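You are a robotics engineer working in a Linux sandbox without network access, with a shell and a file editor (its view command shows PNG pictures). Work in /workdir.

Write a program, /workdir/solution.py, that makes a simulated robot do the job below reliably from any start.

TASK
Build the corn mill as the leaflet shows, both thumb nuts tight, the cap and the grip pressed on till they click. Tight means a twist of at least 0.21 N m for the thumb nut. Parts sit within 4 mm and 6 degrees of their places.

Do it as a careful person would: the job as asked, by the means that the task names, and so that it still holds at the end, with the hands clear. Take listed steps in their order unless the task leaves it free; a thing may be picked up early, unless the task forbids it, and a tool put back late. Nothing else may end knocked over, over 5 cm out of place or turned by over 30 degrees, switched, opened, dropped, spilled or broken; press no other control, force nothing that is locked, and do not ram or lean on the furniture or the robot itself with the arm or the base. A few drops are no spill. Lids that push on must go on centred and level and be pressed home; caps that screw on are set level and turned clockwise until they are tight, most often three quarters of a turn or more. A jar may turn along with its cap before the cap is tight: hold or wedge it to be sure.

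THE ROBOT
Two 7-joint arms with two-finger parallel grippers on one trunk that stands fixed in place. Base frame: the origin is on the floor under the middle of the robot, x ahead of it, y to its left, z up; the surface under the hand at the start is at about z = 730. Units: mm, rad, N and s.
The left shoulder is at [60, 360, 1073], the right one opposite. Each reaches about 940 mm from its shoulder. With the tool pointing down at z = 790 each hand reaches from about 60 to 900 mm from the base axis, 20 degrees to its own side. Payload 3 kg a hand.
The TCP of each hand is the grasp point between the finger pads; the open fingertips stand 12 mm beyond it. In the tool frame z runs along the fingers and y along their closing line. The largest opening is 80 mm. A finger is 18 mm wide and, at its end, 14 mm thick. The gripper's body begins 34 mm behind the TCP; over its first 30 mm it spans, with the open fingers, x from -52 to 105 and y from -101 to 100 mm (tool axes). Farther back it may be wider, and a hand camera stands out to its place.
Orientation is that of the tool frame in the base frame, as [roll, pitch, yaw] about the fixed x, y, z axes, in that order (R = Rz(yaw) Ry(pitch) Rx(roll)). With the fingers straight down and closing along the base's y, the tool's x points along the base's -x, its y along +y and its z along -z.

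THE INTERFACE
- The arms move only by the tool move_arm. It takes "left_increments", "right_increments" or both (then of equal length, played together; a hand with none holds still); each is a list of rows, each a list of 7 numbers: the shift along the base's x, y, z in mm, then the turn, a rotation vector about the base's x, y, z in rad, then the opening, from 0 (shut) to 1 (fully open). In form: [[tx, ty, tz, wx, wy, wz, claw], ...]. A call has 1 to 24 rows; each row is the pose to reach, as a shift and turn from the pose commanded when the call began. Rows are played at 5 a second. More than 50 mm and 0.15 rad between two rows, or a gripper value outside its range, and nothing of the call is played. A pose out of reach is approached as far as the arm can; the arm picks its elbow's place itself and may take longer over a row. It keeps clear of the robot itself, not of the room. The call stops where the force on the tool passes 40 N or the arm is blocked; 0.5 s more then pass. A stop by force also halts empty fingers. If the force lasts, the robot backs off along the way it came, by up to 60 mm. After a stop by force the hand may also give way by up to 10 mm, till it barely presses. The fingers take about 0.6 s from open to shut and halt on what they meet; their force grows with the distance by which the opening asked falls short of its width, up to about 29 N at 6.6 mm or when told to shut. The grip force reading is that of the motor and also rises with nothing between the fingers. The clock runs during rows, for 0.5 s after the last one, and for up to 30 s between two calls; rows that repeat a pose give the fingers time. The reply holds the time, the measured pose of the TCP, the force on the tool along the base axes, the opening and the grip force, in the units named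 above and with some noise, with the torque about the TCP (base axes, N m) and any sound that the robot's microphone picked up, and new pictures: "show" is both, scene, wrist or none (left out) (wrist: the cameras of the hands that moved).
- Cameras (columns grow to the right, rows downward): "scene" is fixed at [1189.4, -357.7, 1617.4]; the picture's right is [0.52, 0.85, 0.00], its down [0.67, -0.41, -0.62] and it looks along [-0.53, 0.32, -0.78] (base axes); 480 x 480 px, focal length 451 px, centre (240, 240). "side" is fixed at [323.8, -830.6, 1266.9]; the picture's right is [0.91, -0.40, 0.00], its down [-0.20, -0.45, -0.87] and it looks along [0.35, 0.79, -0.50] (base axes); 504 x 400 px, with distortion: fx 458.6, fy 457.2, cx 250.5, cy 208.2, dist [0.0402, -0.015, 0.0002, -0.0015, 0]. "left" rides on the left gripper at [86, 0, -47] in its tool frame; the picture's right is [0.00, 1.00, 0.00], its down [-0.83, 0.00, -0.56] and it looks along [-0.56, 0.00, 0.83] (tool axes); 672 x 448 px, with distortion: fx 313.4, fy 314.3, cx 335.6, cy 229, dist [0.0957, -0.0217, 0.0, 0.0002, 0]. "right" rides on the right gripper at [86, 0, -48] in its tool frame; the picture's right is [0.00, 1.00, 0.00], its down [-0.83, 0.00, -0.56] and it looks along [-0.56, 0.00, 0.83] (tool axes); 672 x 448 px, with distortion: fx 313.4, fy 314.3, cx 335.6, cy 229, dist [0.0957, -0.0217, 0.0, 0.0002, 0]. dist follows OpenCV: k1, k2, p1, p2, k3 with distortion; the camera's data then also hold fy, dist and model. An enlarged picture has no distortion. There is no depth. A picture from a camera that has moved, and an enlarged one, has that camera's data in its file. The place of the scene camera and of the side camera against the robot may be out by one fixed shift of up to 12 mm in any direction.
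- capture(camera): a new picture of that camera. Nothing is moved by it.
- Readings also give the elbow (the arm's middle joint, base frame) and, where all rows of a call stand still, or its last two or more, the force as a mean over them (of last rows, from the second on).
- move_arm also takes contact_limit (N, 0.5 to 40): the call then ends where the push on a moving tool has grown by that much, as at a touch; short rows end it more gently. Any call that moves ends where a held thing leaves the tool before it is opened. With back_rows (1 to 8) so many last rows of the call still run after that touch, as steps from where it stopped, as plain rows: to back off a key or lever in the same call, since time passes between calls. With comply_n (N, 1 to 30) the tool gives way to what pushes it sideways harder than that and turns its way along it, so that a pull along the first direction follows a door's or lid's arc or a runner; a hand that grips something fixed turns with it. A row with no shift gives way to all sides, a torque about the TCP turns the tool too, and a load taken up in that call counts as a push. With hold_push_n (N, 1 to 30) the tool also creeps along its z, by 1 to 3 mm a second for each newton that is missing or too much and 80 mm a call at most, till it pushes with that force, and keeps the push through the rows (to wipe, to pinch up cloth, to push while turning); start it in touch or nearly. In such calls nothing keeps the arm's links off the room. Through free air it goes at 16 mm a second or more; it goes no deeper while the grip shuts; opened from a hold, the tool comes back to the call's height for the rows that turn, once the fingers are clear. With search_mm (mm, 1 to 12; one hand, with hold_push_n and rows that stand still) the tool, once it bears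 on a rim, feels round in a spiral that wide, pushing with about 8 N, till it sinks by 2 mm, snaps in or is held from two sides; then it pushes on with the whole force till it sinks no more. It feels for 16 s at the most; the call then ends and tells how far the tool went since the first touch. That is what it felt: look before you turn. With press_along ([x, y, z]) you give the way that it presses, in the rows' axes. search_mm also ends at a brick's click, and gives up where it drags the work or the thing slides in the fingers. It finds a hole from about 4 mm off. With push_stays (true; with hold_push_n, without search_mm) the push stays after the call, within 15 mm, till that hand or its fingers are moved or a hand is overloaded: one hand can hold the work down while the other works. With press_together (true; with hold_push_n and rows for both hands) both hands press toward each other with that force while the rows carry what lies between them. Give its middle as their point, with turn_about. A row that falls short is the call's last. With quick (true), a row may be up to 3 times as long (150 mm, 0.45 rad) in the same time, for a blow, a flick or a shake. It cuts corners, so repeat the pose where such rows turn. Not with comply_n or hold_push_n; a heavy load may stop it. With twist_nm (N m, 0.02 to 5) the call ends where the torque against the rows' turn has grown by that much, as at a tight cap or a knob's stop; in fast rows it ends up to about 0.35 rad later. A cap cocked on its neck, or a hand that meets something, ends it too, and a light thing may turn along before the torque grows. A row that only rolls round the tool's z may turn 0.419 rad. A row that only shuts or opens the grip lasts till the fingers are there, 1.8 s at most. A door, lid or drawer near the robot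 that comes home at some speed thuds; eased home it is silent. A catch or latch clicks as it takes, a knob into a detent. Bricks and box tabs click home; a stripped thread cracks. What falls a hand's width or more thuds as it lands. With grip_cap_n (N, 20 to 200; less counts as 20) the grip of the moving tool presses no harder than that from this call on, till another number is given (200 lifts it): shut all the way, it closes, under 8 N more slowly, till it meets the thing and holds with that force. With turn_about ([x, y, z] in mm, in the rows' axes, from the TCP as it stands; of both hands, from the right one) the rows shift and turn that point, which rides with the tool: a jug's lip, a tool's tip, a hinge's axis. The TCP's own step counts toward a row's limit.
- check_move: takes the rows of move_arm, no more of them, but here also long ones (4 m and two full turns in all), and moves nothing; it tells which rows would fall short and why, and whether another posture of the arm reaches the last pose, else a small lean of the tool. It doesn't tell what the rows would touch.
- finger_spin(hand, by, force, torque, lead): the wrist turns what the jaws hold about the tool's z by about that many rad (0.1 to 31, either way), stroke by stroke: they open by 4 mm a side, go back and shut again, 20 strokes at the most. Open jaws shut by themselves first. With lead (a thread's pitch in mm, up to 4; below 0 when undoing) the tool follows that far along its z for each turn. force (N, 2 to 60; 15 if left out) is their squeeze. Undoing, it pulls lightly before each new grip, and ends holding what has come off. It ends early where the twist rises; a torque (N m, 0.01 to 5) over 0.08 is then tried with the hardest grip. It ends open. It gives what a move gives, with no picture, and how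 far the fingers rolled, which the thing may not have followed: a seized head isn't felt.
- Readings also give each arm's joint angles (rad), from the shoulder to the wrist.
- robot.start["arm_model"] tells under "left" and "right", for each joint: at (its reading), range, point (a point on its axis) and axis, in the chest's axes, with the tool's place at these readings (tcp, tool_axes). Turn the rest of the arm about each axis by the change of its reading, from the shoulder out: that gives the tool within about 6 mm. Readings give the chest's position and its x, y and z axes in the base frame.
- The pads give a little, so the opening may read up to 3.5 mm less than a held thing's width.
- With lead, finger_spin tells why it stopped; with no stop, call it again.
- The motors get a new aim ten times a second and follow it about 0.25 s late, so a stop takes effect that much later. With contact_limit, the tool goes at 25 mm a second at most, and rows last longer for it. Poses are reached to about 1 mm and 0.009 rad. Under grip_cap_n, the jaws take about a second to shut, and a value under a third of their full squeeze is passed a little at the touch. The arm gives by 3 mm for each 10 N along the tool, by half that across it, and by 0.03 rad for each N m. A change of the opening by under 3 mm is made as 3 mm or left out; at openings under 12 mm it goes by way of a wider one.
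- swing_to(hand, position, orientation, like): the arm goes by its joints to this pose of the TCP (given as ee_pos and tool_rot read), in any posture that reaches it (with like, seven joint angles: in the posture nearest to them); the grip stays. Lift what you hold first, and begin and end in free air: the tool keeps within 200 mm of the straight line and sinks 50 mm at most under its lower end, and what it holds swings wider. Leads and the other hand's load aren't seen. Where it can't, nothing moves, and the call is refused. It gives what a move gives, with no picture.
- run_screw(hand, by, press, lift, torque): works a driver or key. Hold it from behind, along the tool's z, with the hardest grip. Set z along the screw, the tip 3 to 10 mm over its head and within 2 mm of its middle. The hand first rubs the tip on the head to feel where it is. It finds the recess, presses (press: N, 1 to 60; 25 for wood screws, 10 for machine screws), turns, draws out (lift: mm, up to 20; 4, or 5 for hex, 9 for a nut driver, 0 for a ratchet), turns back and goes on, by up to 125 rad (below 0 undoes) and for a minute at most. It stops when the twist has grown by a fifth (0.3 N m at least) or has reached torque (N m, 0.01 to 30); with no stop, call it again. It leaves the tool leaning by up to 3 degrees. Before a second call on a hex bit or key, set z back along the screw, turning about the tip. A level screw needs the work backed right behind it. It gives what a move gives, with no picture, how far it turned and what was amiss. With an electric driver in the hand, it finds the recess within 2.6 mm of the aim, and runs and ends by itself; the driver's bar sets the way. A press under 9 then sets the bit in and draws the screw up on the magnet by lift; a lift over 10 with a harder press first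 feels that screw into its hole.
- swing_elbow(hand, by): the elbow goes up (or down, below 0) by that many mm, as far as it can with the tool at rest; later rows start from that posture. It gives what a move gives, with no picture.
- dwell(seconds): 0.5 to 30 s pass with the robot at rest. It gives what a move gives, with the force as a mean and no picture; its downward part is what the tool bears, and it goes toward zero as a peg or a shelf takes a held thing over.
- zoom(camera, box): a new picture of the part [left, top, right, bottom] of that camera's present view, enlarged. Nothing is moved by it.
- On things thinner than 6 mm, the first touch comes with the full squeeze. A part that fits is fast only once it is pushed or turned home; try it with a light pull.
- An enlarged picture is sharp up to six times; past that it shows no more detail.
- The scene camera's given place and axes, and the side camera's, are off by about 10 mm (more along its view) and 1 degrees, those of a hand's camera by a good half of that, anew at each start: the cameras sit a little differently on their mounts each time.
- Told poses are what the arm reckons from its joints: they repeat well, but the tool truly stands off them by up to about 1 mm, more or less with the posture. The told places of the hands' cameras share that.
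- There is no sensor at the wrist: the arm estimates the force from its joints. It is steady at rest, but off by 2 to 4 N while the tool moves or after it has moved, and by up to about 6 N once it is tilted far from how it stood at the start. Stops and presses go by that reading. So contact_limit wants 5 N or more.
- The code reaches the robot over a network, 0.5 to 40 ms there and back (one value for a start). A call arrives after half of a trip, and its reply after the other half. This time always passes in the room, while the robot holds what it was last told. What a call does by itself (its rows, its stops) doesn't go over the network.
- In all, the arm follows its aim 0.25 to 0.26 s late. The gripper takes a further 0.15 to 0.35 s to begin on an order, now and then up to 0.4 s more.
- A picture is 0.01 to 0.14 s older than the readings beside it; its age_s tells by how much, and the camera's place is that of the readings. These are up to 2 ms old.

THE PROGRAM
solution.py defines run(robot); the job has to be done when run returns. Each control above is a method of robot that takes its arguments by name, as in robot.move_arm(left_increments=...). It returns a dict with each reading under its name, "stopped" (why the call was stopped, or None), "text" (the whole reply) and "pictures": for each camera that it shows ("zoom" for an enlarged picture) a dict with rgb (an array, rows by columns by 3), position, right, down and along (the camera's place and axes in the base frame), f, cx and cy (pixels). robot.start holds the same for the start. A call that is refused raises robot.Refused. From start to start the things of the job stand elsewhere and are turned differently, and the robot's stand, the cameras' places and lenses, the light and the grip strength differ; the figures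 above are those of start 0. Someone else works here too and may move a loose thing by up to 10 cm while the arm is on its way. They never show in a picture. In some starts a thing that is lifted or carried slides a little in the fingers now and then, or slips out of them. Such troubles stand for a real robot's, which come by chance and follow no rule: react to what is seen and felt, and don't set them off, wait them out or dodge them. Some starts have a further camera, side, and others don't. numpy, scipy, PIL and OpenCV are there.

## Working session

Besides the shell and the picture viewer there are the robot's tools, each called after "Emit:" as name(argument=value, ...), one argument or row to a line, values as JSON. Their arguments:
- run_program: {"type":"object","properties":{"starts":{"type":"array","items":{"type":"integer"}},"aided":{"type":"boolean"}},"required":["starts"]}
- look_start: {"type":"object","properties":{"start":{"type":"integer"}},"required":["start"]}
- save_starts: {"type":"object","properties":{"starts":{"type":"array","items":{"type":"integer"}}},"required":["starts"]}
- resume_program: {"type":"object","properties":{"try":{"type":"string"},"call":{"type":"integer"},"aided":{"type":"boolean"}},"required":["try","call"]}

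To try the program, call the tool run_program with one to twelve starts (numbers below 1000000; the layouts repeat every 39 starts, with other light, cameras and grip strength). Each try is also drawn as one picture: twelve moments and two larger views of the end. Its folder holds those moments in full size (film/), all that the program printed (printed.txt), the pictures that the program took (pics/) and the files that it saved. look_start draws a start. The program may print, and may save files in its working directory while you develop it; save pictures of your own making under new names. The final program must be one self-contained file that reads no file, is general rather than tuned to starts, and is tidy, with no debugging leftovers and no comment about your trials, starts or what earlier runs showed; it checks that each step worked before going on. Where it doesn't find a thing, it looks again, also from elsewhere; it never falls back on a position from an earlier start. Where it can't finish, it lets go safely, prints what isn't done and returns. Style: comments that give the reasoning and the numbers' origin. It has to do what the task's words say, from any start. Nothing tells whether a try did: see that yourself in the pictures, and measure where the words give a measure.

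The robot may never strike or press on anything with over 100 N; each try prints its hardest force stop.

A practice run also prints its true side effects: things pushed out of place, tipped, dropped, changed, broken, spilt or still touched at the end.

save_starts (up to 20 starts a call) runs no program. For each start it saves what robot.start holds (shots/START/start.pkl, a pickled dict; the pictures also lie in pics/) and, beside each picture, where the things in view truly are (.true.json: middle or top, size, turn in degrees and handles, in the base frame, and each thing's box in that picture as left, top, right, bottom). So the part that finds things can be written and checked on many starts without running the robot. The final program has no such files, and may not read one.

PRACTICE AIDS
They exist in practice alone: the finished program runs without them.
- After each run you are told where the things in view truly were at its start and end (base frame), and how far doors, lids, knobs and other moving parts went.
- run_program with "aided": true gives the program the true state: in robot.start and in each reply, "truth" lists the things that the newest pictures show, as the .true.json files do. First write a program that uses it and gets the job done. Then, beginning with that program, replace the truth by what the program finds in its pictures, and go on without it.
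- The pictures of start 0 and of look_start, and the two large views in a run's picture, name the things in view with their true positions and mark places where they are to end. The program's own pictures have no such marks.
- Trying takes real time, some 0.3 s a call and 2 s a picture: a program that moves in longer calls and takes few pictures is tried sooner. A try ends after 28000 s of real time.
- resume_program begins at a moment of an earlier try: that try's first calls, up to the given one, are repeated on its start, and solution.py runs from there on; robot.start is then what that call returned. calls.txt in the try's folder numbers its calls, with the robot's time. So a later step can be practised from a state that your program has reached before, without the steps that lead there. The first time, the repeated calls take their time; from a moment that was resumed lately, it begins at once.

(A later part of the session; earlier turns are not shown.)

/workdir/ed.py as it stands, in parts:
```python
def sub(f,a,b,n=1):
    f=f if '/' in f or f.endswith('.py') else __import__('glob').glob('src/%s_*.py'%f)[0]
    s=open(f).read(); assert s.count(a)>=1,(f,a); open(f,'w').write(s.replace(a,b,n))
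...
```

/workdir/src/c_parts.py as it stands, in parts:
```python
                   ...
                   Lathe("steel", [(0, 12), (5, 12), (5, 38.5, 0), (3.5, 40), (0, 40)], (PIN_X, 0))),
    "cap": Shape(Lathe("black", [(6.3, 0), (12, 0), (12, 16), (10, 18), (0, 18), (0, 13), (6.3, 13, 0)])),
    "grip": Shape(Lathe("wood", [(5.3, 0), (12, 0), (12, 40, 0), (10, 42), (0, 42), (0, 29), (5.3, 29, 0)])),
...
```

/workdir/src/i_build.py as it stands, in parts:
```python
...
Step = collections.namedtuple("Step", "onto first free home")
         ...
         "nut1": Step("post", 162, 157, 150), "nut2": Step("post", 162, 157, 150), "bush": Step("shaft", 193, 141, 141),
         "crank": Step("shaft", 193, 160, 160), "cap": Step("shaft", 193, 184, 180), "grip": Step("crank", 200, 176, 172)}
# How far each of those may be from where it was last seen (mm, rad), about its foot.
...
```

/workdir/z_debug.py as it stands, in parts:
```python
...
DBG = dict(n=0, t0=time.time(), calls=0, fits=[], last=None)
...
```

```bash
cd /workdir && cat z_debug.py x_top.py dev.py build.sh tfind.py tplan.py tools_m.py fm.py ed.py; ls runs; cat solution.py | tail -5
```

```text
# ---- development only ----
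import pickle, time, os, sys, traceback
np.set_printoptions(suppress=True, precision=2, linewidth=200)
DBG = dict(n=0, t0=time.time(), calls=0, fits=[], last=None)
def P(*a): print('[%3d %3.0fs]' % (DBG['calls'], time.time() - DBG['t0']), *a, flush=True)
def dstr(A, B, mid=(0, 0, 0)):
    return 'd=%s r=%s' % (apply(B, mid) - apply(A, mid), np.degrees(rotvec(B[:3, :3] @ A[:3, :3].T)).round(1))
class Rob:
    def __init__(s, r): s.r = r; s.start = r.start; s.Refused = r.Refused
    def __getattr__(s, k):
        f = getattr(s.r, k)
        def g(**kw):
            rep = f(**kw); DBG['calls'] += 1; DBG['last'] = rep
            o = {a: b for a, b in kw.items() if 'increments' not in a and a not in ('position', 'orientation', 'like')}
            if k not in ('capture', 'zoom'):
                side = kw.get('hand') or ('left' if 'left_increments' in kw else 'right')
                extra = [l for l in rep['text'].split('\n') if not l.startswith(('left_', 'right_', 'time', 'chest', 'left joints', 'right joints')) and l.strip()]
                rows = kw.get(side + '_increments', [[9] * 7])
                if o or extra or rep["stopped"]:
                    P('   ', k, side[0], o, 'p', np.array(rep[side + '_ee_pos']), 'F', rep[side + '_ft_force'], 'M', rep[side + '_torque'], 'gap', rep[side + '_finger_gap'], ' | '.join(extra).replace('the force on the tool changed by as much as was asked; the commanded pose now lies on the row\'s line, as far along as the tool got', 'TOUCH')[:420])
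            return rep
        return g
def slim(v):
    d = {k: x for k, x in v.__dict__.items() if k not in ('free', 'smooth', 'tensor')}
    d['rgb'] = cv2.imencode('.jpg', d['rgb'], [1, 97])[1]; return d
_best = best_fit
def best_fit(shape, starts, views, others, *a, **k):
    t = time.time(); R, q = _best(shape, starts, views, others, *a, **k)
    who = sys._getframe(1).f_code.co_name
    if who not in ('lie', 'confirm') or who == 'lie' and len(views) == 1:
        names = {id(s): n for n, s in SHAPES.items()}; name = names.get(id(shape), '?'); who = sys._getframe(2).f_code.co_name if who == 'look_at' else who
        DBG['n'] += 1; v = views[-1]; T = starts[0]
        P('  fit', DBG['n'], who, name, 'at', R[:3, 3].round(1), 'tilt %.1f' % tilt(R), dstr(T, R), 'q %.2f' % q, '%.1fs' % (time.time() - t) if time.time() - t > 1 else '')
        im = (255 * (v.rgb[..., ::-1] / 255.) ** .7).astype(np.uint8).copy()
        for u in model_edges(v, shape, R, others)[1]: cv2.circle(im, tuple((u * 8).astype(int).tolist()), 10, (255, 0, 255), -1, cv2.LINE_AA, 3)
        im = im[::-1, ::-1].copy(); cv2.putText(im, '%d %s %s %.2f' % (DBG['n'], who, name, q), (5, 28), 0, 1, (0, 255, 255), 2)
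        cv2.imwrite('fit_%03d.jpg' % DBG['n'], im)
        DBG['fits'].append(dict(n=DBG['n'], who=who, name=name, starts=starts, T0=T, T=R, views=[slim(v) for v in views], a=a, k=k, others=[(names[id(s)], X) for s, X in others if id(s) in names]))
    return R, q
def traced(cls, name, show=None):
    f = getattr(cls, name)
    def g(s, *a, **k):
        t = time.time()
        try: r = f(s, *a, **k)
        except Trouble as e:
            P('TROUBLE in', name, e); raise
        if show: P(name, show(s, r, *a), '%.1fs' % (time.time() - t))
        return r
    setattr(cls, name, g)
def showplan(s, r, name, *a):
    if r is None: return name + ' NONE'
    o = lambda T: '%s yaw %.0f lean %.0f' % (T[:3, 3].round(), np.degrees(yaw_and_lean(T[:3, :3])[0]), np.degrees(np.linalg.norm(yaw_and_lean(T[:3, :3])[1])))
    return '%s %s cost %.2f pick %s place %s' % (name, r.arm.side, r.cost, o(r.pick @ r.grasp), o(r.place @ r.grasp))
traced(Planner, 'plan', showplan)
traced(World, 'find', lambda s, r, name, *a: '%s q%.2f %s' % (name, r, '%s t%.0f' % (apply(s.poses[name], shape_of(name).middle).round(), tilt(s.poses[name])) if name in s.poses else 'NONE'))
traced(Observer, 'calibrate_on_base', lambda s, r, arm: '%s %s' % (arm.mount[:3, 3], np.degrees(rotvec(arm.mount[:3, :3]))))
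traced(Observer, 'first_look', lambda s, r, *a: ' '.join('%s %s' % (arm.mount[:3, 3], np.degrees(rotvec(arm.mount[:3, :3]))) for arm in s.arms))
traced(Observer, 'look_in_hand', lambda s, r, arm: 'hold %s %s' % (arm.hold[:3, 3], arm.hold[:3, 2].round(3)))
traced(Observer, 'find_front', lambda s, r: 'heading %.1f' % np.degrees(heading(s.world.poses['base'])))
traced(Builder, 'lower', lambda s, r, arm, e: 'foot h %.1f off %s' % (s.height(arm.T @ arm.hold), (arm.T @ arm.hold - e)[:2, 3]))
traced(Builder, 'measure_in_mill', lambda s, r, arm, name: '%s h %.1f (home %s)' % (name, r, STEPS[name].home))
_pictures = Observer.pictures
def pictures(s, arm, shift):
    vs = _pictures(s, arm, shift); DBG.setdefault('survey', []).append((DBG['calls'], arm.side, vs)); return vs
Observer.pictures = pictures
_pick = Builder.pick
def pick(s, name, *a, **k):
    P('==== pick', name)
    st = dict(poses=s.world.poses, board=s.world.board, fixtures=[((f.solids[0].low, f.solids[0].high) if f is not SOCKET else None, T) for f, T in s.world.fixtures],
              built=s.world.built, arms=[dict(mount=x.mount, white=x.white, opening=x.opening) for x in s.arms], start={k: v for k, v in s.robot.start.items() if k != 'pictures'},
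              pictures={k: s.robot.start['pictures'][k] for k in ('left', 'right')}, calls=DBG['calls'],
              extra={k: v for k, v in s.__dict__.items() if k not in ('robot', 'arms', 'world', 'planner')})
    pickle.dump(st, open('state_%03d_%s.pkl' % (DBG['calls'], name), 'wb'))
    return _pick(s, name, *a, **k)
Builder.pick = pick
def restore(robot, path):
    st = pickle.load(open(path, 'rb')); robot.start = dict(st['start'], pictures=st['pictures']); B = Builder(robot); DBG['calls'] = st['calls']
    if 'leaflet' in st: st['fixtures'] = [(st['leaflet'][:2], st['leaflet'][2])]; st['built'] = ['base'] + st['built']
    B.world.poses, B.world.board, B.world.built = st['poses'], st['board'], st['built']; B.__dict__.update(st['extra'])
    B.world.fixtures = [(Shape(Box('paper', *zip(*f))) if f else SOCKET, T) for f, T in st['fixtures']]
    rep = robot.dwell(seconds=0.5)
    for x, d in zip(B.arms, st['arms']): x.__dict__.update(d); x.read(rep)
    return B
def run(robot):
    DBG['t0'] = time.time(); robot = Rob(robot)
    try: main(robot)
    except Exception: traceback.print_exc(file=sys.stdout)
    finally:
        pickle.dump(DBG['fits'], open('fits.pkl', 'wb')); pickle.dump([(c, sd, [slim(v) for v in vs]) for c, sd, vs in DBG.get('survey', [])], open('survey.pkl', 'wb')); P('end', time.strftime('%H:%M:%S'))
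def main(robot): Builder(robot).build()
def main(robot):
    B=restore(robot,'/workdir/runs/012_start0/state_210_nut1.pkl'); W=B.world; L,R=B.arms
    L.mount=pose((-2.37,-.32,10.41),rot(np.radians((.22,0,.16)))); R.mount=pose((.31,1.6,-8.0),rot(np.radians((.32,-.24,-.39))))
    W.poses['base'][2,3]=742; W.poses['base']=W.poses['base']@pose(R=rot_z(np.pi))
    for n in STEPS: W.poses[n]=B.seat(n) if n in W.built else W.resting(shape_of(n),rot_z(heading(W.poses[n])),apply(W.poses[n],shape_of(n).middle))
    for n in ('bush','crank','cap','grip'): B.build_in(n)
    for arm in B.arms: B.park(arm)
import glob,pickle
exec(''.join(open(f).read() for f in sorted(glob.glob('src/[a-z]_*.py'))))
from tools_m import truth,montage
np.set_printoptions(suppress=True,precision=2,linewidth=200)
def mkview(d):
    v=View.__new__(View); v.__dict__.update({k:x for k,x in d.items() if k not in('free','smooth','tensor')}); v.mount=inv(v.told)@v.T; return v
def draw(v,shape,T,others=(),gam=.7):
    im=(255*(v.rgb[...,::-1]/255.)**gam).astype(np.uint8).copy()
    for u in model_edges(v,shape,T,others)[1]: cv2.circle(im,tuple((u*8).astype(int).tolist()),8,(255,0,255),-1,cv2.LINE_AA,3)
    return im
NAMES={'mill base':'base','masa pan':'pan','bed stone':'bed','runner stone':'runner','corn hopper':'hopper','feed shaft':'shaft','mill bridge':'bridge','red nylon bush':'bush','mill crank':'crank','thumb nut':'nut','black shaft cap':'cap','wooden grip':'grip'}
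def true_poses(s):
    out=[]
    for t in truth(s):
        n=NAMES.get(t['name'])
        if n:
            R=rot_z(np.radians(t['yaw']-(90 if n=='crank' else 0))); out.append((n,pose(np.array(t['centre'])-R@SHAPES[n].middle,R),t['tilt']))
    return out
def unslim(d):
    d=dict(d); d['rgb']=cv2.imdecode(d['rgb'],1); return mkview(d)
class Rb: Refused=type('Refused',(Exception,),{})
def offline(path):
    st=pickle.load(open(path,'rb')); r=Rb(); r.start=dict(st['start'],pictures=st['pictures']); B=Builder(r)
    if 'leaflet' in st: st['fixtures'] = [(st['leaflet'][:2], st['leaflet'][2])]; st['built'] = ['base'] + st['built']
    B.world.poses, B.world.board, B.world.built = st['poses'], st['board'], st['built']
    B.world.fixtures = [(Shape(Box('paper', *zip(*f))) if f else SOCKET, T) for f, T in st['fixtures']]
    for a,d in zip(B.arms,st['arms']): a.__dict__.update(d); a.T=a.home; a.p=a.T[:3,3]
    return B
#!/bin/bash
# usage: build.sh [extra.py]  -> solution.py
cat src/[a-z]_*.py "$@" > solution.py && python3 -m py_compile solution.py && wc -l solution.py
from dev import *
import sys,time
def load(d):
    LOG=pickle.load(open(d+'/log.pkl','rb')); V=[];P=[]
    for side in('left','right'):
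        vs=[mkview(l['v']) for l in LOG if l['side']==side]
        m,pl,miss=calibrate(vs); w=white_of(vs); print(' ',side,m[:3,3],np.degrees(rotvec(m[:3,:3])),len(pl),round(miss,2),end='')
        for v in vs: v.set_mount(m); v.white=w
        V+=vs;P.append(pl)
    print(); return V,np.vstack(P)
if __name__=='__main__':
  for d in sorted(glob.glob('runs/009_*')+glob.glob('runs/010_*')):
    s=int(d.split('start')[1])
    if len(sys.argv)>1 and str(s) not in sys.argv: continue
    t0=time.time(); print(s,end=''); V,P=load(d); W=World(); W.leaflet=fit_leaflet(P); TP=true_poses(s%39)
    sh,T=W.leaflet; print('  leaflet',apply(T,[(sh.solids[0].low[0],0,0),(sh.solids[0].high[0],0,0)]).round().tolist(),round(tilt(T),1),'t',round(time.time()-t0))
    o=''
    for n in ['base','bridge','bed','runner','crank','bush','nut1','nut2','grip','cap','pan','hopper','shaft']:
        t1=time.time(); ok=W.find(n,V)
        if n=='base': W.find_board(V); o+=f'board {W.board[:3,3].round()} '
        if not ok: o+=f'**{n} NONE {W.last_quality:.2f}; '; continue
        T=W.poses[n]; m=apply(T,shape_of(n).middle); e,tl=min((np.linalg.norm(apply(b,SHAPES[a].middle)-m),c) for a,b,c in TP if a==kind(n))
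        o+=f'{"**" if e>3 or abs(tilt(T)-tl)>5 else ""}{n} q{W.last_quality:.2f} e{e:.1f}'+(f' t{tilt(T):.0f}/{tl}' if tl or tilt(T)>3 else '')+f' {time.time()-t1:.0f}s; '
    print('  ',o,flush=True)
from dev import *
import sys,time
class Rb: pass
for s in map(int,sys.argv[1:]):
    r=Rb(); r.start=pickle.load(open(f'shots/{s}/start.pkl','rb')); B=Builder(r); W=B.world
    k=1
    for a,b,c in true_poses(s):
        if a=='nut': a+=str(k); k+=1
        W.poses[a]=b
    bd=[t for t in truth(s) if 'board' in t['name']][0]; W.board=pose((*bd['centre'][:2],742))
    for a in B.arms: a.T=pose(np.multiply(PARK,(1,a.sign,1)),DOWN); a.p=a.T[:3,3]
    for n in STEPS:
        t=time.time(); p=B.planner.plan(n,shifted(B.seat(n),UP*LET_FALL.get(n,0)))
        o = lambda T: '%s yaw %.0f lean %.0f' % (T[:3, 3].round(), np.degrees(yaw_and_lean(T[:3, :3])[0]), np.degrees(np.linalg.norm(yaw_and_lean(T[:3, :3])[1])))
        print(s,n,'NONE' if p is None else '%s %.2f %s | %s'%(p.arm.side,p.cost,o(p.pick@p.grasp),o(p.place@p.grasp)),'%.1fs'%(time.time()-t))
        W.poses[n]=B.seat(n)
import json,glob,pickle,numpy as np,cv2
def truth(s):
    out={}
    T=[]
    for f in glob.glob(f'shots/{s}/pics/*.true.json'):
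        for t in json.load(open(f))['things']:
            k=(t['name'],tuple(t['centre']))
            if k not in out: out[k]=t
    return list(out.values())
def montage(ims,cols,path,scale=1):
    h=max(i.shape[0] for i in ims);w=max(i.shape[1] for i in ims)
    rows=(len(ims)+cols-1)//cols
    M=np.zeros((rows*h,cols*w,3),np.uint8)
    for k,i in enumerate(ims):
        M[k//cols*h:k//cols*h+i.shape[0],k%cols*w:k%cols*w+i.shape[1]]=i
    if scale!=1: M=cv2.resize(M,None,fx=scale,fy=scale,interpolation=cv2.INTER_AREA if scale<1 else cv2.INTER_CUBIC)
    cv2.imwrite(path,M)
import sys
from tools_m import *
d=sorted(glob.glob('runs/'+sys.argv[1]+'*'))[-1]
ids=[]
for a in sys.argv[4:]:
    if '-' in a and a[0].isdigit(): x,y=a.split('-'); ids+=list(range(int(x),int(y)+1))
    else: ids.append(int(a) if a.isdigit() else a)
ims=[cv2.imread(d+('/fit_%03d.jpg'%i if isinstance(i,int) else '/'+i)) for i in ids]
montage([i for i in ims if i is not None],int(sys.argv[2]),'m1.png',float(sys.argv[3]))
def sub(f,a,b,n=1):
    f=f if '/' in f or f.endswith('.py') else __import__('glob').glob('src/%s_*.py'%f)[0]
    s=open(f).read(); assert s.count(a)>=1,(f,a); open(f,'w').write(s.replace(a,b,n))
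def between(f,a,b,new):
    f=f if '/' in f or f.endswith('.py') else __import__('glob').glob('src/%s_*.py'%f)[0]
    s=open(f).read(); i=s.index(a); j=s.index(b,i+1) if b else len(s); open(f,'w').write(s[:i]+new+s[j:])
003_start0
004_start0
005_start0
006_start0
007_start0
008_start0
009_start0
009_start1
010_start11
010_start13
010_start18
010_start22
010_start29
010_start34
010_start36
010_start4
011_start0
012_start0
013_start0
014_start0
015_start0
016_start0
017_start0
018_start0
019_start0
020_start0
021_start0
    L.mount=pose((-2.37,-.32,10.41),rot(np.radians((.22,0,.16)))); R.mount=pose((.31,1.6,-8.0),rot(np.radians((.32,-.24,-.39))))
    W.poses['base'][2,3]=742; W.poses['base']=W.poses['base']@pose(R=rot_z(np.pi))
    for n in STEPS: W.poses[n]=B.seat(n) if n in W.built else W.resting(shape_of(n),rot_z(heading(W.poses[n])),apply(W.poses[n],shape_of(n).middle))
    for n in ('bush','crank','cap','grip'): B.build_in(n)
    for arm in B.arms: B.park(arm)
```

Emit:
resume_program(
  try="012_start0",
  call=210,
)

```text
start 0: the program ran to its end; ended at 425 s after 67 calls; force stops 0; side effects: none; picture: runs/022_start0/film.png
truly, at the start (base frame, mm): mill base middle [645.0, -33.0, 823.0], turned -91.0 degrees; masa pan middle [567.0, 204.0, 759.0], turned -102.0 degrees; bed stone middle [768.0, 186.0, 763.0], turned -91.0 degrees; runner stone middle [791.0, 342.0, 763.0], turned -35.0 degrees; corn hopper middle [534.0, -269.0, 767.0], turned 23.0 degrees; feed shaft middle [639.0, 352.0, 812.0], turned -91.0 degrees; mill bridge middle [780.0, -34.0, 755.0], turned -91.0 degrees; red nylon bush middle [526.0, 384.0, 751.0], turned -42.0 degrees; mill crank middle [633.0, -465.0, 762.0], turned 112.0 degrees; thumb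 nut middle [672.0, -206.0, 750.0], turned -45.0 degrees; thumb nut middle [507.0, -111.0, 750.0], turned -36.0 degrees; black shaft cap middle [797.0, -204.0, 751.0], turned -105.0 degrees; wooden grip middle [660.0, -264.0, 763.0], turned -100.0 degrees; cream prep board middle [665.0, -33.0, 749.0], turned -91.0 degrees
truly, at the end (base frame, mm): mill base middle [645.0, -33.0, 823.0], turned -91.0 degrees; masa pan middle [646.0, -33.0, 778.0], turned 167.0 degrees; bed stone middle [645.0, -33.0, 803.0], turned -137.0 degrees; runner stone middle [646.0, -32.0, 825.0], turned -76.0 degrees; corn hopper middle [646.0, -33.0, 851.0], turned -49.0 degrees; feed shaft middle [646.0, -32.0, 865.0], turned -129.0 degrees; mill bridge middle [645.0, -32.0, 887.0], turned -90.0 degrees; red nylon bush middle [646.0, -31.0, 893.0], turned -131.0 degrees; mill crank middle [616.0, -31.0, 921.0], turned -90.0 degrees; thumb nut middle [672.0, -206.0, 750.0], turned -45.0 degrees; thumb nut middle [507.0, -111.0, 750.0], turned -36.0 degrees; black shaft cap middle [646.0, -31.0, 934.0], turned -64.0 degrees; wooden grip middle [660.0, -264.0, 763.0], turned -100.0 degrees; cream prep board middle [665.0, -33.0, 749.0], turned -91.0 degrees; mill leaflet middle [995.0, -19.0, 863.0], turned -80.0 degrees
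truly, parts that move: dial turns from 0 (shut) to 355 (open) degrees: 0 at the start, 0 to 0 on the way, 0 at the end
ean 12 1.5s
[248  99s]   fit 11 look_at_loose cap at [ 798.2 -204.6  741.4] tilt 0.1 d=[ 0.38  0.78 -0.62] r=[-0.1  0.1 -0. ] q 0.88 
[249 102s]     move_arm r {'contact_limit': 10} p [ 798.5 -204.1  759. ] F [-2.3, -2.1, 1.1] M [0.16, -0.2, -0.06] gap 45.7 
[254 113s]   fit 12 look_in_hand cap at [645.8 -32.3 962.3] tilt 0.5 d=[-0.17  0.14 -0.06] r=[-0.2 -0.  -0.1] q 0.92 
[254 113s] look_in_hand hold [-2.77  0.2  17.47] [ 0.21  0.   -0.98] 1.2s
[255 115s]   fit 13 look_at_mill base at [646.7 -32.7 741.6] tilt 0.0 d=[ 0.87  0.38 -0.29] r=[ 0. -0.  0.] q 0.80 
[256 116s]   fit 14 look_at_mill shaft at [646.3 -32.5 793.5] tilt 0.7 d=[ 0.02 -0.   -0.01] r=[-0.6 -0.1  0. ] q 0.46 
[260 124s]     move_arm r {'contact_limit': 7.0} p [647.2 -30.2 943.2] F [-2.4, -2.3, 5.6] M [0.08, -0.16, 0.04] gap 23.1 
[260 124s] lower foot h 183.9 off [0.55 0.38] 7.8s
[263 129s]   fit 15 measure_in_mill cap at [646.2 -30.6 925.3] tilt 0.9 d=[-0.05 -0.22  0.62] r=[-0.9 -0.2 -0. ] q 0.91 
[263 129s] measure_in_mill cap h 183.6 (home 180) 1.3s
[266 135s]     move_arm r {'contact_limit': 7.0} p [646.4 -30.6 955.3] F [-1.6, -0.2, 3.3] M [-0.07, -0.03, -0.03] gap 0.0 stopped in row 2 (right hand): TOUCH
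[267 143s]     move_arm r {'hold_push_n': 26} p [648.1 -30.3 954. ] F [-2.8, -0.4, 25.1] M [-0.35, 0.13, -0.04] gap 0.0 heard: snap
[270 149s]   fit 16 measure_in_mill cap at [646.4 -31.1 924.5] tilt 0.9 d=[ 0.18 -0.53 -0.11] r=[-0.9  0.2 -0. ] q 0.89 
[270 149s] measure_in_mill cap h 182.9 (home 180) 1.3s
[273 155s]     move_arm r {'contact_limit': 7.0} p [647.4 -30.6 954.1] F [-1.0, -1.0, 1.9] M [-0.09, -0.14, -0.04] gap 0.0 stopped in row 2 (right hand): TOUCH
[274 165s]     move_arm r {'hold_push_n': 30} p [649.1 -29.4 953.9] F [-4.6, -3.8, 31.2] M [-0.16, 0.05, -0.05] gap 0.0 
[277 172s]   fit 17 measure_in_mill cap at [646.7 -31.1 924.3] tilt 0.9 d=[ 0.31 -0.02 -0.29] r=[-0.7  0.4 -0. ] q 0.90 
[277 172s] measure_in_mill cap h 182.7 (home 180) 1.2s
Traceback (most recent call last):
  File "solution.py", line 1701, in run
    try: main(robot)
         ~~~~^^^^^^^
  File "solution.py", line 1711, in main
    for n in ('bush','crank','cap','grip'): B.build_in(n)
                                            ~~~~~~~~~~^^^
  File "solution.py", line 1589, in build_in
    self.press(arm, name)
    ~~~~~~~~~~^^^^^^^^^^^
  File "solution.py", line 1578, in press
    raise Trouble(f"the {name} does not click home")
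<run_path>.Trouble: the cap does not click home
[277 172s] end 03:10:29
```

```bash
cd /workdir && cat runs/022_start0/printed.txt | cut -c1-260 | head -60; python3 fm.py 022 4 0.6 1-17
```

```text
[211   1s]     dwell r {'seconds': 0.5} p [ 450.2 -360.  1082.9] F [-1.8, -0.9, 0.5] M [-0.18, -0.28, 0.09] gap 53.7 
[211   1s] ==== pick bush
[211   3s] plan bush left cost 1.29 pick [526. 384. 764.] yaw -0 lean 0 place [646. -33. 904.] yaw -87 lean 0 2.6s
[213   6s]     swing_elbow l {'hand': 'left', 'by': 150} p [626.7  29.2 966.3] F [1.2, -1.0, 0.5] M [0.17, 0.25, -0.16] gap 53.9 left hand out of reach, approached as far as the arm can: row 1
[215  10s]   fit 1 look_at_loose bush at [526.3 383.9 741.9] tilt 0.0 d=[ 0.03  0.31 -0.09] r=[-0.  0. -0.] q 0.99 
[216  12s]     move_arm l {'contact_limit': 10} p [526.8 384.1 763.4] F [-0.8, -1.4, 0.5] M [0.27, 0.11, -0.28] gap 53.9 
[220  25s]   fit 2 look_in_hand bush at [646.2 -32.4 960.4] tilt 0.5 d=[ 0.38  0.81 -2.26] r=[-0.1 -0.   0. ] q 0.95 
[220  25s] look_in_hand hold [ 0.8   0.44 23.75] [ 0. -0. -1.] 1.6s
[221  26s]   fit 3 look_at_mill base at [645.7 -32.7 741.9] tilt 0.0 d=[ 0.17 -0.   -0.14] r=[-0.  -0.   0.1] q 0.00 
[222  27s]   fit 4 look_at_mill shaft at [645.2 -32.6 794. ] tilt 0.1 d=[-0.39  0.06 -0.01] r=[-0.1 -0.1 -0. ] q 0.98 
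[225  37s]     move_arm l {'contact_limit': 7.0} p [644.9 -33.2 906.8] F [-0.6, -0.7, 0.8] M [0.24, 0.09, -0.23] gap 29.4 stopped in row 3 (left hand): TOUCH
[225  37s] lower foot h 141.0 off [0.13 0.16] 9.5s
[228  41s]   fit 5 measure_in_mill bush at [645.6 -32.4 883. ] tilt 0.2 d=[ 0.49 -0.11 -0.02] r=[-0.1 -0.2  0. ] q 0.97 
[228  41s] measure_in_mill bush h 141.0 (home 141) 1.4s
[228  41s] ==== pick crank
[228  41s] plan crank right cost 1.44 pick [ 605. -477.  757.] yaw 22 lean 0 place [646. -33. 917.] yaw 179 lean 0 0.1s
[231  48s]   fit 6 look_at_loose crank at [ 605.7 -476.3  741.8] tilt 0.1 d=[ 0.94  0.85 -0.15] r=[-0.  -0.1  0.6] q 0.94 
[232  52s]     move_arm r {'contact_limit': 10} p [ 606.  -476.2  756.9] F [-1.4, 0.5, 3.0] M [-0.25, -0.06, -0.02] gap 50.7 
[237  71s]   fit 7 look_in_hand crank at [623.4 -31.7 962. ] tilt 4.6 d=[2.77 0.14 0.1 ] r=[-0.2 -4.7  0.4] q 0.90 
[237  71s] look_in_hand hold [ 2.77 -0.17 14.9 ] [-0.08 -0.   -1.  ] 1.3s
[238  72s]   fit 8 look_at_mill base at [645.8 -33.1 741.9] tilt 0.0 d=[ 0.28 -0.4  -0.08] r=[-0.   0.   0.1] q 0.80 
[239  73s]   fit 9 look_at_mill shaft at [645.4 -32.9 793.8] tilt 0.2 d=[-0.03  0.15 -0.13] r=[-0.  -0.1 -0. ] q 0.86 
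[242  84s]     move_arm r {'contact_limit': 7.0} p [643.7 -32.5 917.2] F [-1.5, 0.2, 2.6] M [-0.23, -0.25, 0.04] gap 28.7 stopped in row 1 (right hand): TOUCH
[242  84s] lower foot h 160.2 off [0.08 0.38] 10.7s
[245  89s]   fit 10 measure_in_mill crank at [645.3 -31.1 901.9] tilt 2.7 d=[0.12 1.13 0.02] r=[-0.2 -2.7  2.1] q 0.90 
[245  89s] measure_in_mill crank h 160.0 (home 160) 1.4s
[245  89s] ==== pick cap
[245  91s] plan cap right cost 0.88 pick [ 799. -206.  760.] yaw -15 lean 12 place [647. -33. 944.] yaw 27 lean 12 1.5s
[248  99s]   fit 11 look_at_loose cap at [ 798.2 -204.6  741.4] tilt 0.1 d=[ 0.38  0.78 -0.62] r=[-0.1  0.1 -0. ] q 0.88 
[249 102s]     move_arm r {'contact_limit': 10} p [ 798.5 -204.1  759. ] F [-2.3, -2.1, 1.1] M [0.16, -0.2, -0.06] gap 45.7 
[254 113s]   fit 12 look_in_hand cap at [645.8 -32.3 962.3] tilt 0.5 d=[-0.17  0.14 -0.06] r=[-0.2 -0.  -0.1] q 0.92 
[254 113s] look_in_hand hold [-2.77  0.2  17.47] [ 0.21  0.   -0.98] 1.2s
[255 115s]   fit 13 look_at_mill base at [646.7 -32.7 741.6] tilt 0.0 d=[ 0.87  0.38 -0.29] r=[ 0. -0.  0.] q 0.80 
[256 116s]   fit 14 look_at_mill shaft at [646.3 -32.5 793.5] tilt 0.7 d=[ 0.02 -0.   -0.01] r=[-0.6 -0.1  0. ] q 0.46 
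[260 124s]     move_arm r {'contact_limit': 7.0} p [647.2 -30.2 943.2] F [-2.4, -2.3, 5.6] M [0.08, -0.16, 0.04] gap 23.1 
[260 124s] lower foot h 183.9 off [0.55 0.38] 7.8s
[263 129s]   fit 15 measure_in_mill cap at [646.2 -30.6 925.3] tilt 0.9 d=[-0.05 -0.22  0.62] r=[-0.9 -0.2 -0. ] q 0.91 
[263 129s] measure_in_mill cap h 183.6 (home 180) 1.3s
[266 135s]     move_arm r {'contact_limit': 7.0} p [646.4 -30.6 955.3] F [-1.6, -0.2, 3.3] M [-0.07, -0.03, -0.03] gap 0.0 stopped in row 2 (right hand): TOUCH
[267 143s]     move_arm r {'hold_push_n': 26} p [648.1 -30.3 954. ] F [-2.8, -0.4, 25.1] M [-0.35, 0.13, -0.04] gap 0.0 heard: snap
[270 149s]   fit 16 measure_in_mill cap at [646.4 -31.1 924.5] tilt 0.9 d=[ 0.18 -0.53 -0.11] r=[-0.9  0.2 -0. ] q 0.89 
[270 149s] measure_in_mill cap h 182.9 (home 180) 1.3s
[273 155s]     move_arm r {'contact_limit': 7.0} p [647.4 -30.6 954.1] F [-1.0, -1.0, 1.9] M [-0.09, -0.14, -0.04] gap 0.0 stopped in row 2 (right hand): TOUCH
[274 165s]     move_arm r {'hold_push_n': 30} p [649.1 -29.4 953.9] F [-4.6, -3.8, 31.2] M [-0.16, 0.05, -0.05] gap 0.0 
[277 172s]   fit 17 measure_in_mill cap at [646.7 -31.1 924.3] tilt 0.9 d=[ 0.31 -0.02 -0.29] r=[-0.7  0.4 -0. ] q 0.90 
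[277 172s] measure_in_mill cap h 182.7 (home 180) 1.2s
Traceback (most recent call last):
  File "solution.py", line 1701, in run
    try: main(robot)
         ~~~~^^^^^^^
  File "solution.py", line 1711, in main
    for n in ('bush','crank','cap','grip'): B.build_in(n)
                                            ~~~~~~~~~~^^^
  File "solution.py", line 1589, in build_in
    self.press(arm, name)
    ~~~~~~~~~~^^^^^^^^^^^
  File "solution.py", line 1578, in press
    raise Trouble(f"the {name} does not click home")
<run_path>.Trouble: the cap does not click home
[277 172s] end 03:10:29
```

View /workdir/m1.png

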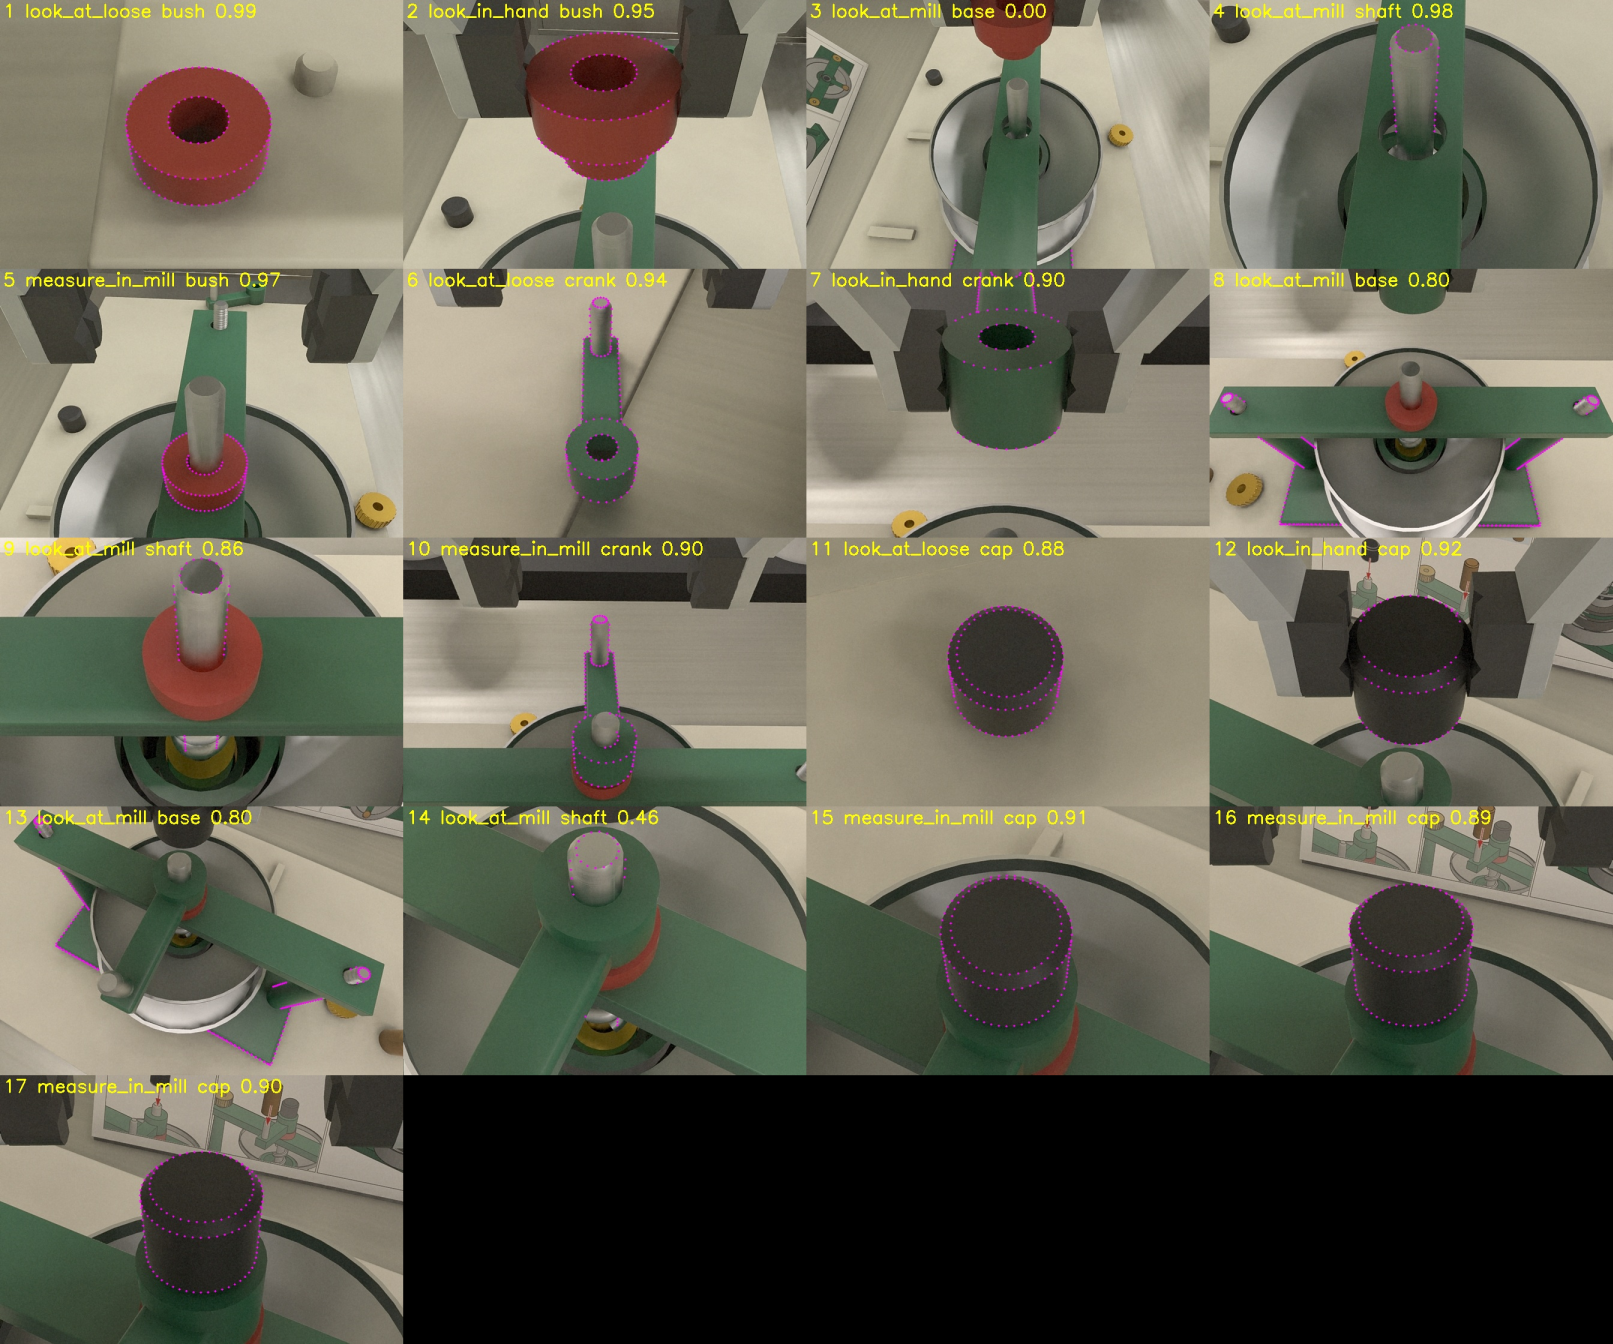

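```bash
cd /workdir && python3 - <<'E'
from ed import *
sub('i','Step("shaft", 193, 184, 180)','Step("shaft", 193, 184, 183)')
sub('i','Step("crank", 200, 176, 172)','Step("crank", 200, 173, 172)')
sub('c','[(6.3, 0), (12, 0), (12, 16), (10, 18), (0, 18), (0, 13), (6.3, 13, 0)]','[(6.3, 0), (12, 0), (12, 16), (10, 18), (0, 18), (0, 10), (6.3, 10, 0)]')
E
cat >> x_top.py <<'E'
    print(DBG['last'].keys())
E
./build.sh z_debug.py x_top.py
```

```text
1713 solution.py
```

Emit:
resume_program(
  try="012_start0",
  call=210,
)

```text
start 0: the program ran to its end; ended at 363 s after 25 calls; force stops 0; side effects: none; picture: runs/023_start0/film.png
truly, at the start (base frame, mm): mill base middle [645.0, -33.0, 823.0], turned -91.0 degrees; masa pan middle [567.0, 204.0, 759.0], turned -102.0 degrees; bed stone middle [768.0, 186.0, 763.0], turned -91.0 degrees; runner stone middle [791.0, 342.0, 763.0], turned -35.0 degrees; corn hopper middle [534.0, -269.0, 767.0], turned 23.0 degrees; feed shaft middle [639.0, 352.0, 812.0], turned -91.0 degrees; mill bridge middle [780.0, -34.0, 755.0], turned -91.0 degrees; red nylon bush middle [526.0, 384.0, 751.0], turned -42.0 degrees; mill crank middle [633.0, -465.0, 762.0], turned 112.0 degrees; thumb nut middle [672.0, -206.0, 750.0], turned -45.0 degrees; thumb nut middle [507.0, -111.0, 750.0], turned -36.0 degrees; black shaft cap middle [797.0, -204.0, 751.0], turned -105.0 degrees; wooden grip middle [660.0, -264.0, 763.0], turned -100.0 degrees; cream prep board middle [665.0, -33.0, 749.0], turned -91.0 degrees
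truly, at the end (base frame, mm): mill base middle [645.0, -33.0, 823.0], turned -91.0 degrees; masa pan middle [645.0, -33.0, 778.0], turned 167.0 degrees; bed stone middle [645.0, -33.0, 803.0], turned -137.0 degrees; runner stone middle [646.0, -32.0, 825.0], turned -76.0 degrees; corn hopper middle [646.0, -33.0, 851.0], turned -49.0 degrees; feed shaft middle [644.0, -33.0, 864.0], turned -129.0 degrees; mill bridge middle [645.0, -33.0, 887.0], turned -90.0 degrees; red nylon bush middle [645.0, -33.0, 892.0], turned -129.0 degrees; mill crank middle [589.0, -389.0, 754.0], turned -159.0 degrees; thumb nut middle [672.0, -206.0, 750.0], turned -45.0 degrees; thumb nut middle [507.0, -111.0, 750.0], turned -36.0 degrees; black shaft cap middle [797.0, -204.0, 751.0], turned -105.0 degrees; wooden grip middle [660.0, -264.0, 763.0], turned -100.0 degrees; kitchen timer middle [590.0, -710.0, 917.0], turned -100.0 degrees; dial middle [590.0, -710.0, 948.0], turned to 0.0 degrees (shut 0.0, open 355.0); cream prep board middle [665.0, -33.0, 749.0], turned -91.0 degrees
truly, parts that move: dial turns from 0 (shut) to 355 (open) degrees: 0 at the start, 0 to 0 on the way, 0 at the end
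ontact_limit': 7.0} p [645.3 -33.4 904.4] F [-0.5, -0.9, 0.6] M [0.07, -0.04, -0.24] gap 29.6 stopped in row 3 (left hand): TOUCH
[225  42s] lower foot h 141.2 off [ 0.65 -0.13] 12.8s
[228  47s]   fit 5 measure_in_mill bush at [645.4 -33.  883.3] tilt 0.2 d=[-0.43 -0.32  0.26] r=[-0.1 -0.1  0. ] q 0.97 
[228  47s] measure_in_mill bush h 141.3 (home 141) 1.3s
[228  47s] ==== pick crank
[228  47s] plan crank right cost 1.44 pick [ 605. -477.  757.] yaw 22 lean 0 place [646. -33. 917.] yaw 179 lean 0 0.2s
[231  53s]   fit 6 look_at_loose crank at [ 605.8 -475.9  741.9] tilt 0.1 d=[ 1.09  1.27 -0.13] r=[-0.  -0.1  0.6] q 0.94 
[232  56s]     move_arm r {'contact_limit': 10} p [ 605.7 -476.   757.3] F [-1.6, -3.3, 2.2] M [0.45, -0.11, 0.04] gap 50.7 
[235  68s]     move_arm r {} p [ 584.9 -360.4  878.7] F [-1.2, -1.5, 0.0] M [0.07, -0.11, 0.03] gap 0.0 stopped in row 5 (right hand): the held thing left the tool; the commanded pose is now the measured one
Traceback (most recent call last):
  File "solution.py", line 1701, in run
    try: main(robot)
         ~~~~^^^^^^^
  File "solution.py", line 1711, in main
    for n in ('bush','crank','cap','grip'): B.build_in(n)
                                            ~~~~~~~~~~^^^
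  File "solution.py", line 1583, in build_in
    self.insert(arm, plan.place)
    ~~~~~~~~~~~^^^^^^^^^^^^^^^^^
  File "solution.py", line 1510, in insert
    self.travel(arm, self.lookout(arm, over @ inv(arm.hold)))
    ~~~~~~~~~~~^^^^^^^^^^^^^^^^^^^^^^^^^^^^^^^^^^^^^^^^^^^^^^
  File "solution.py", line 1215, in travel
    self.follow(arm, *self.planner.route(arm, goal))
    ~~~~~~~~~~~^^^^^^^^^^^^^^^^^^^^^^^^^^^^^^^^^^^^^
  File "solution.py", line 1199, in follow
    self.go(arm, *poses[:count], rest=int(count == len(poses)))
    ~~~~~~~^^^^^^^^^^^^^^^^^^^^^^^^^^^^^^^^^^^^^^^^^^^^^^^^^^^^
  File "solution.py", line 1180, in go
    stopped = arm.move(*goals, **options)
  File "solution.py", line 736, in move
    reply = self.play(batch + batch[-1:] * (0 if poses else rest), **options)
  File "solution.py", line 712, in play
    return self.send([(T[:3, 3] - self.p, rotvec(T[:3, :3] @ self.T[:3, :3].T), self.opening) for T in poses], **options)
           ~~~~~~~~~^^^^^^^^^^^^^^^^^^^^^^^^^^^^^^^^^^^^^^^^^^^^^^^^^^^^^^^^^^^^^^^^^^^^^^^^^^^^^^^^^^^^^^^^^^^^^^^^^^^^^
  File "solution.py", line 707, in send
    raise Trouble(f"the {name} slipped out of the fingers")
<run_path>.Trouble: the crank slipped out of the fingers
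[235  68s] end 03:13:06
```

```bash
cd /workdir && tail -32 runs/023_start0/calls.txt | cut -c1-200; ls runs/023_start0 runs/023_start0/film; grep -n "left the tool" runs/*/printed.txt | cut -c1-250
```

```text
204 314.8 s zoom
205 316.0 s move_arm
206 316.9 s move_arm
207 318.3 s move_arm
208 319.8 s move_arm
209 321.3 s move_arm
210 321.5 s zoom
211 322.6 s dwell
212 326.6 s move_arm
213 328.0 s swing_elbow
214 331.7 s move_arm
215 331.7 s zoom
216 334.6 s move_arm
217 335.8 s move_arm
218 336.9 s move_arm
219 340.4 s move_arm
220 340.4 s zoom
221 340.5 s zoom
222 340.6 s zoom
223 341.6 s move_arm
224 342.6 s move_arm
225 345.9 s move_arm
226 347.0 s move_arm
227 348.3 s move_arm
228 348.4 s zoom
229 351.8 s move_arm
230 354.0 s move_arm
231 354.1 s zoom
232 358.4 s move_arm
233 360.0 s move_arm
234 361.2 s move_arm
235 363.0 s move_arm
runs/023_start0:
calls.txt
film
film.png
fit_001.jpg
fit_002.jpg
fit_003.jpg
fit_004.jpg
fit_005.jpg
fit_006.jpg
fits.pkl
pics
printed.txt
solution.py
state_211_bush.pkl
state_228_crank.pkl
survey.pkl

runs/023_start0/film:
00_322s.png
01_322s.png
02_340s.png
03_340s.png
04_340s.png
05_340s.png
06_358s.png
07_358s.png
08_358s.png
09_358s.png
10_363s.png
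11_363s.png
runs/012_start0/printed.txt:286:[245 593s]     move_arm r {} p [ 506.1 -112.   794.3] F [-0.7, -0.4, -0.7] M [-0.16, -0.08, 0.04] gap 17.7 right joints allow a turn about the tool's z of: [2.443, -4.712] | stopped in row 3 (right hand): the held thin
runs/012_start0/printed.txt:307:<run_path>.Trouble: stopped in row 3 (right hand): the held thing left the tool; the commanded pose is now the measured one
runs/023_start0/printed.txt:19:[235  68s]     move_arm r {} p [ 584.9 -360.4  878.7] F [-1.2, -1.5, 0.0] M [0.07, -0.11, 0.03] gap 0.0 stopped in row 5 (right hand): the held thing left the tool; the commanded pose is now the measured one
```

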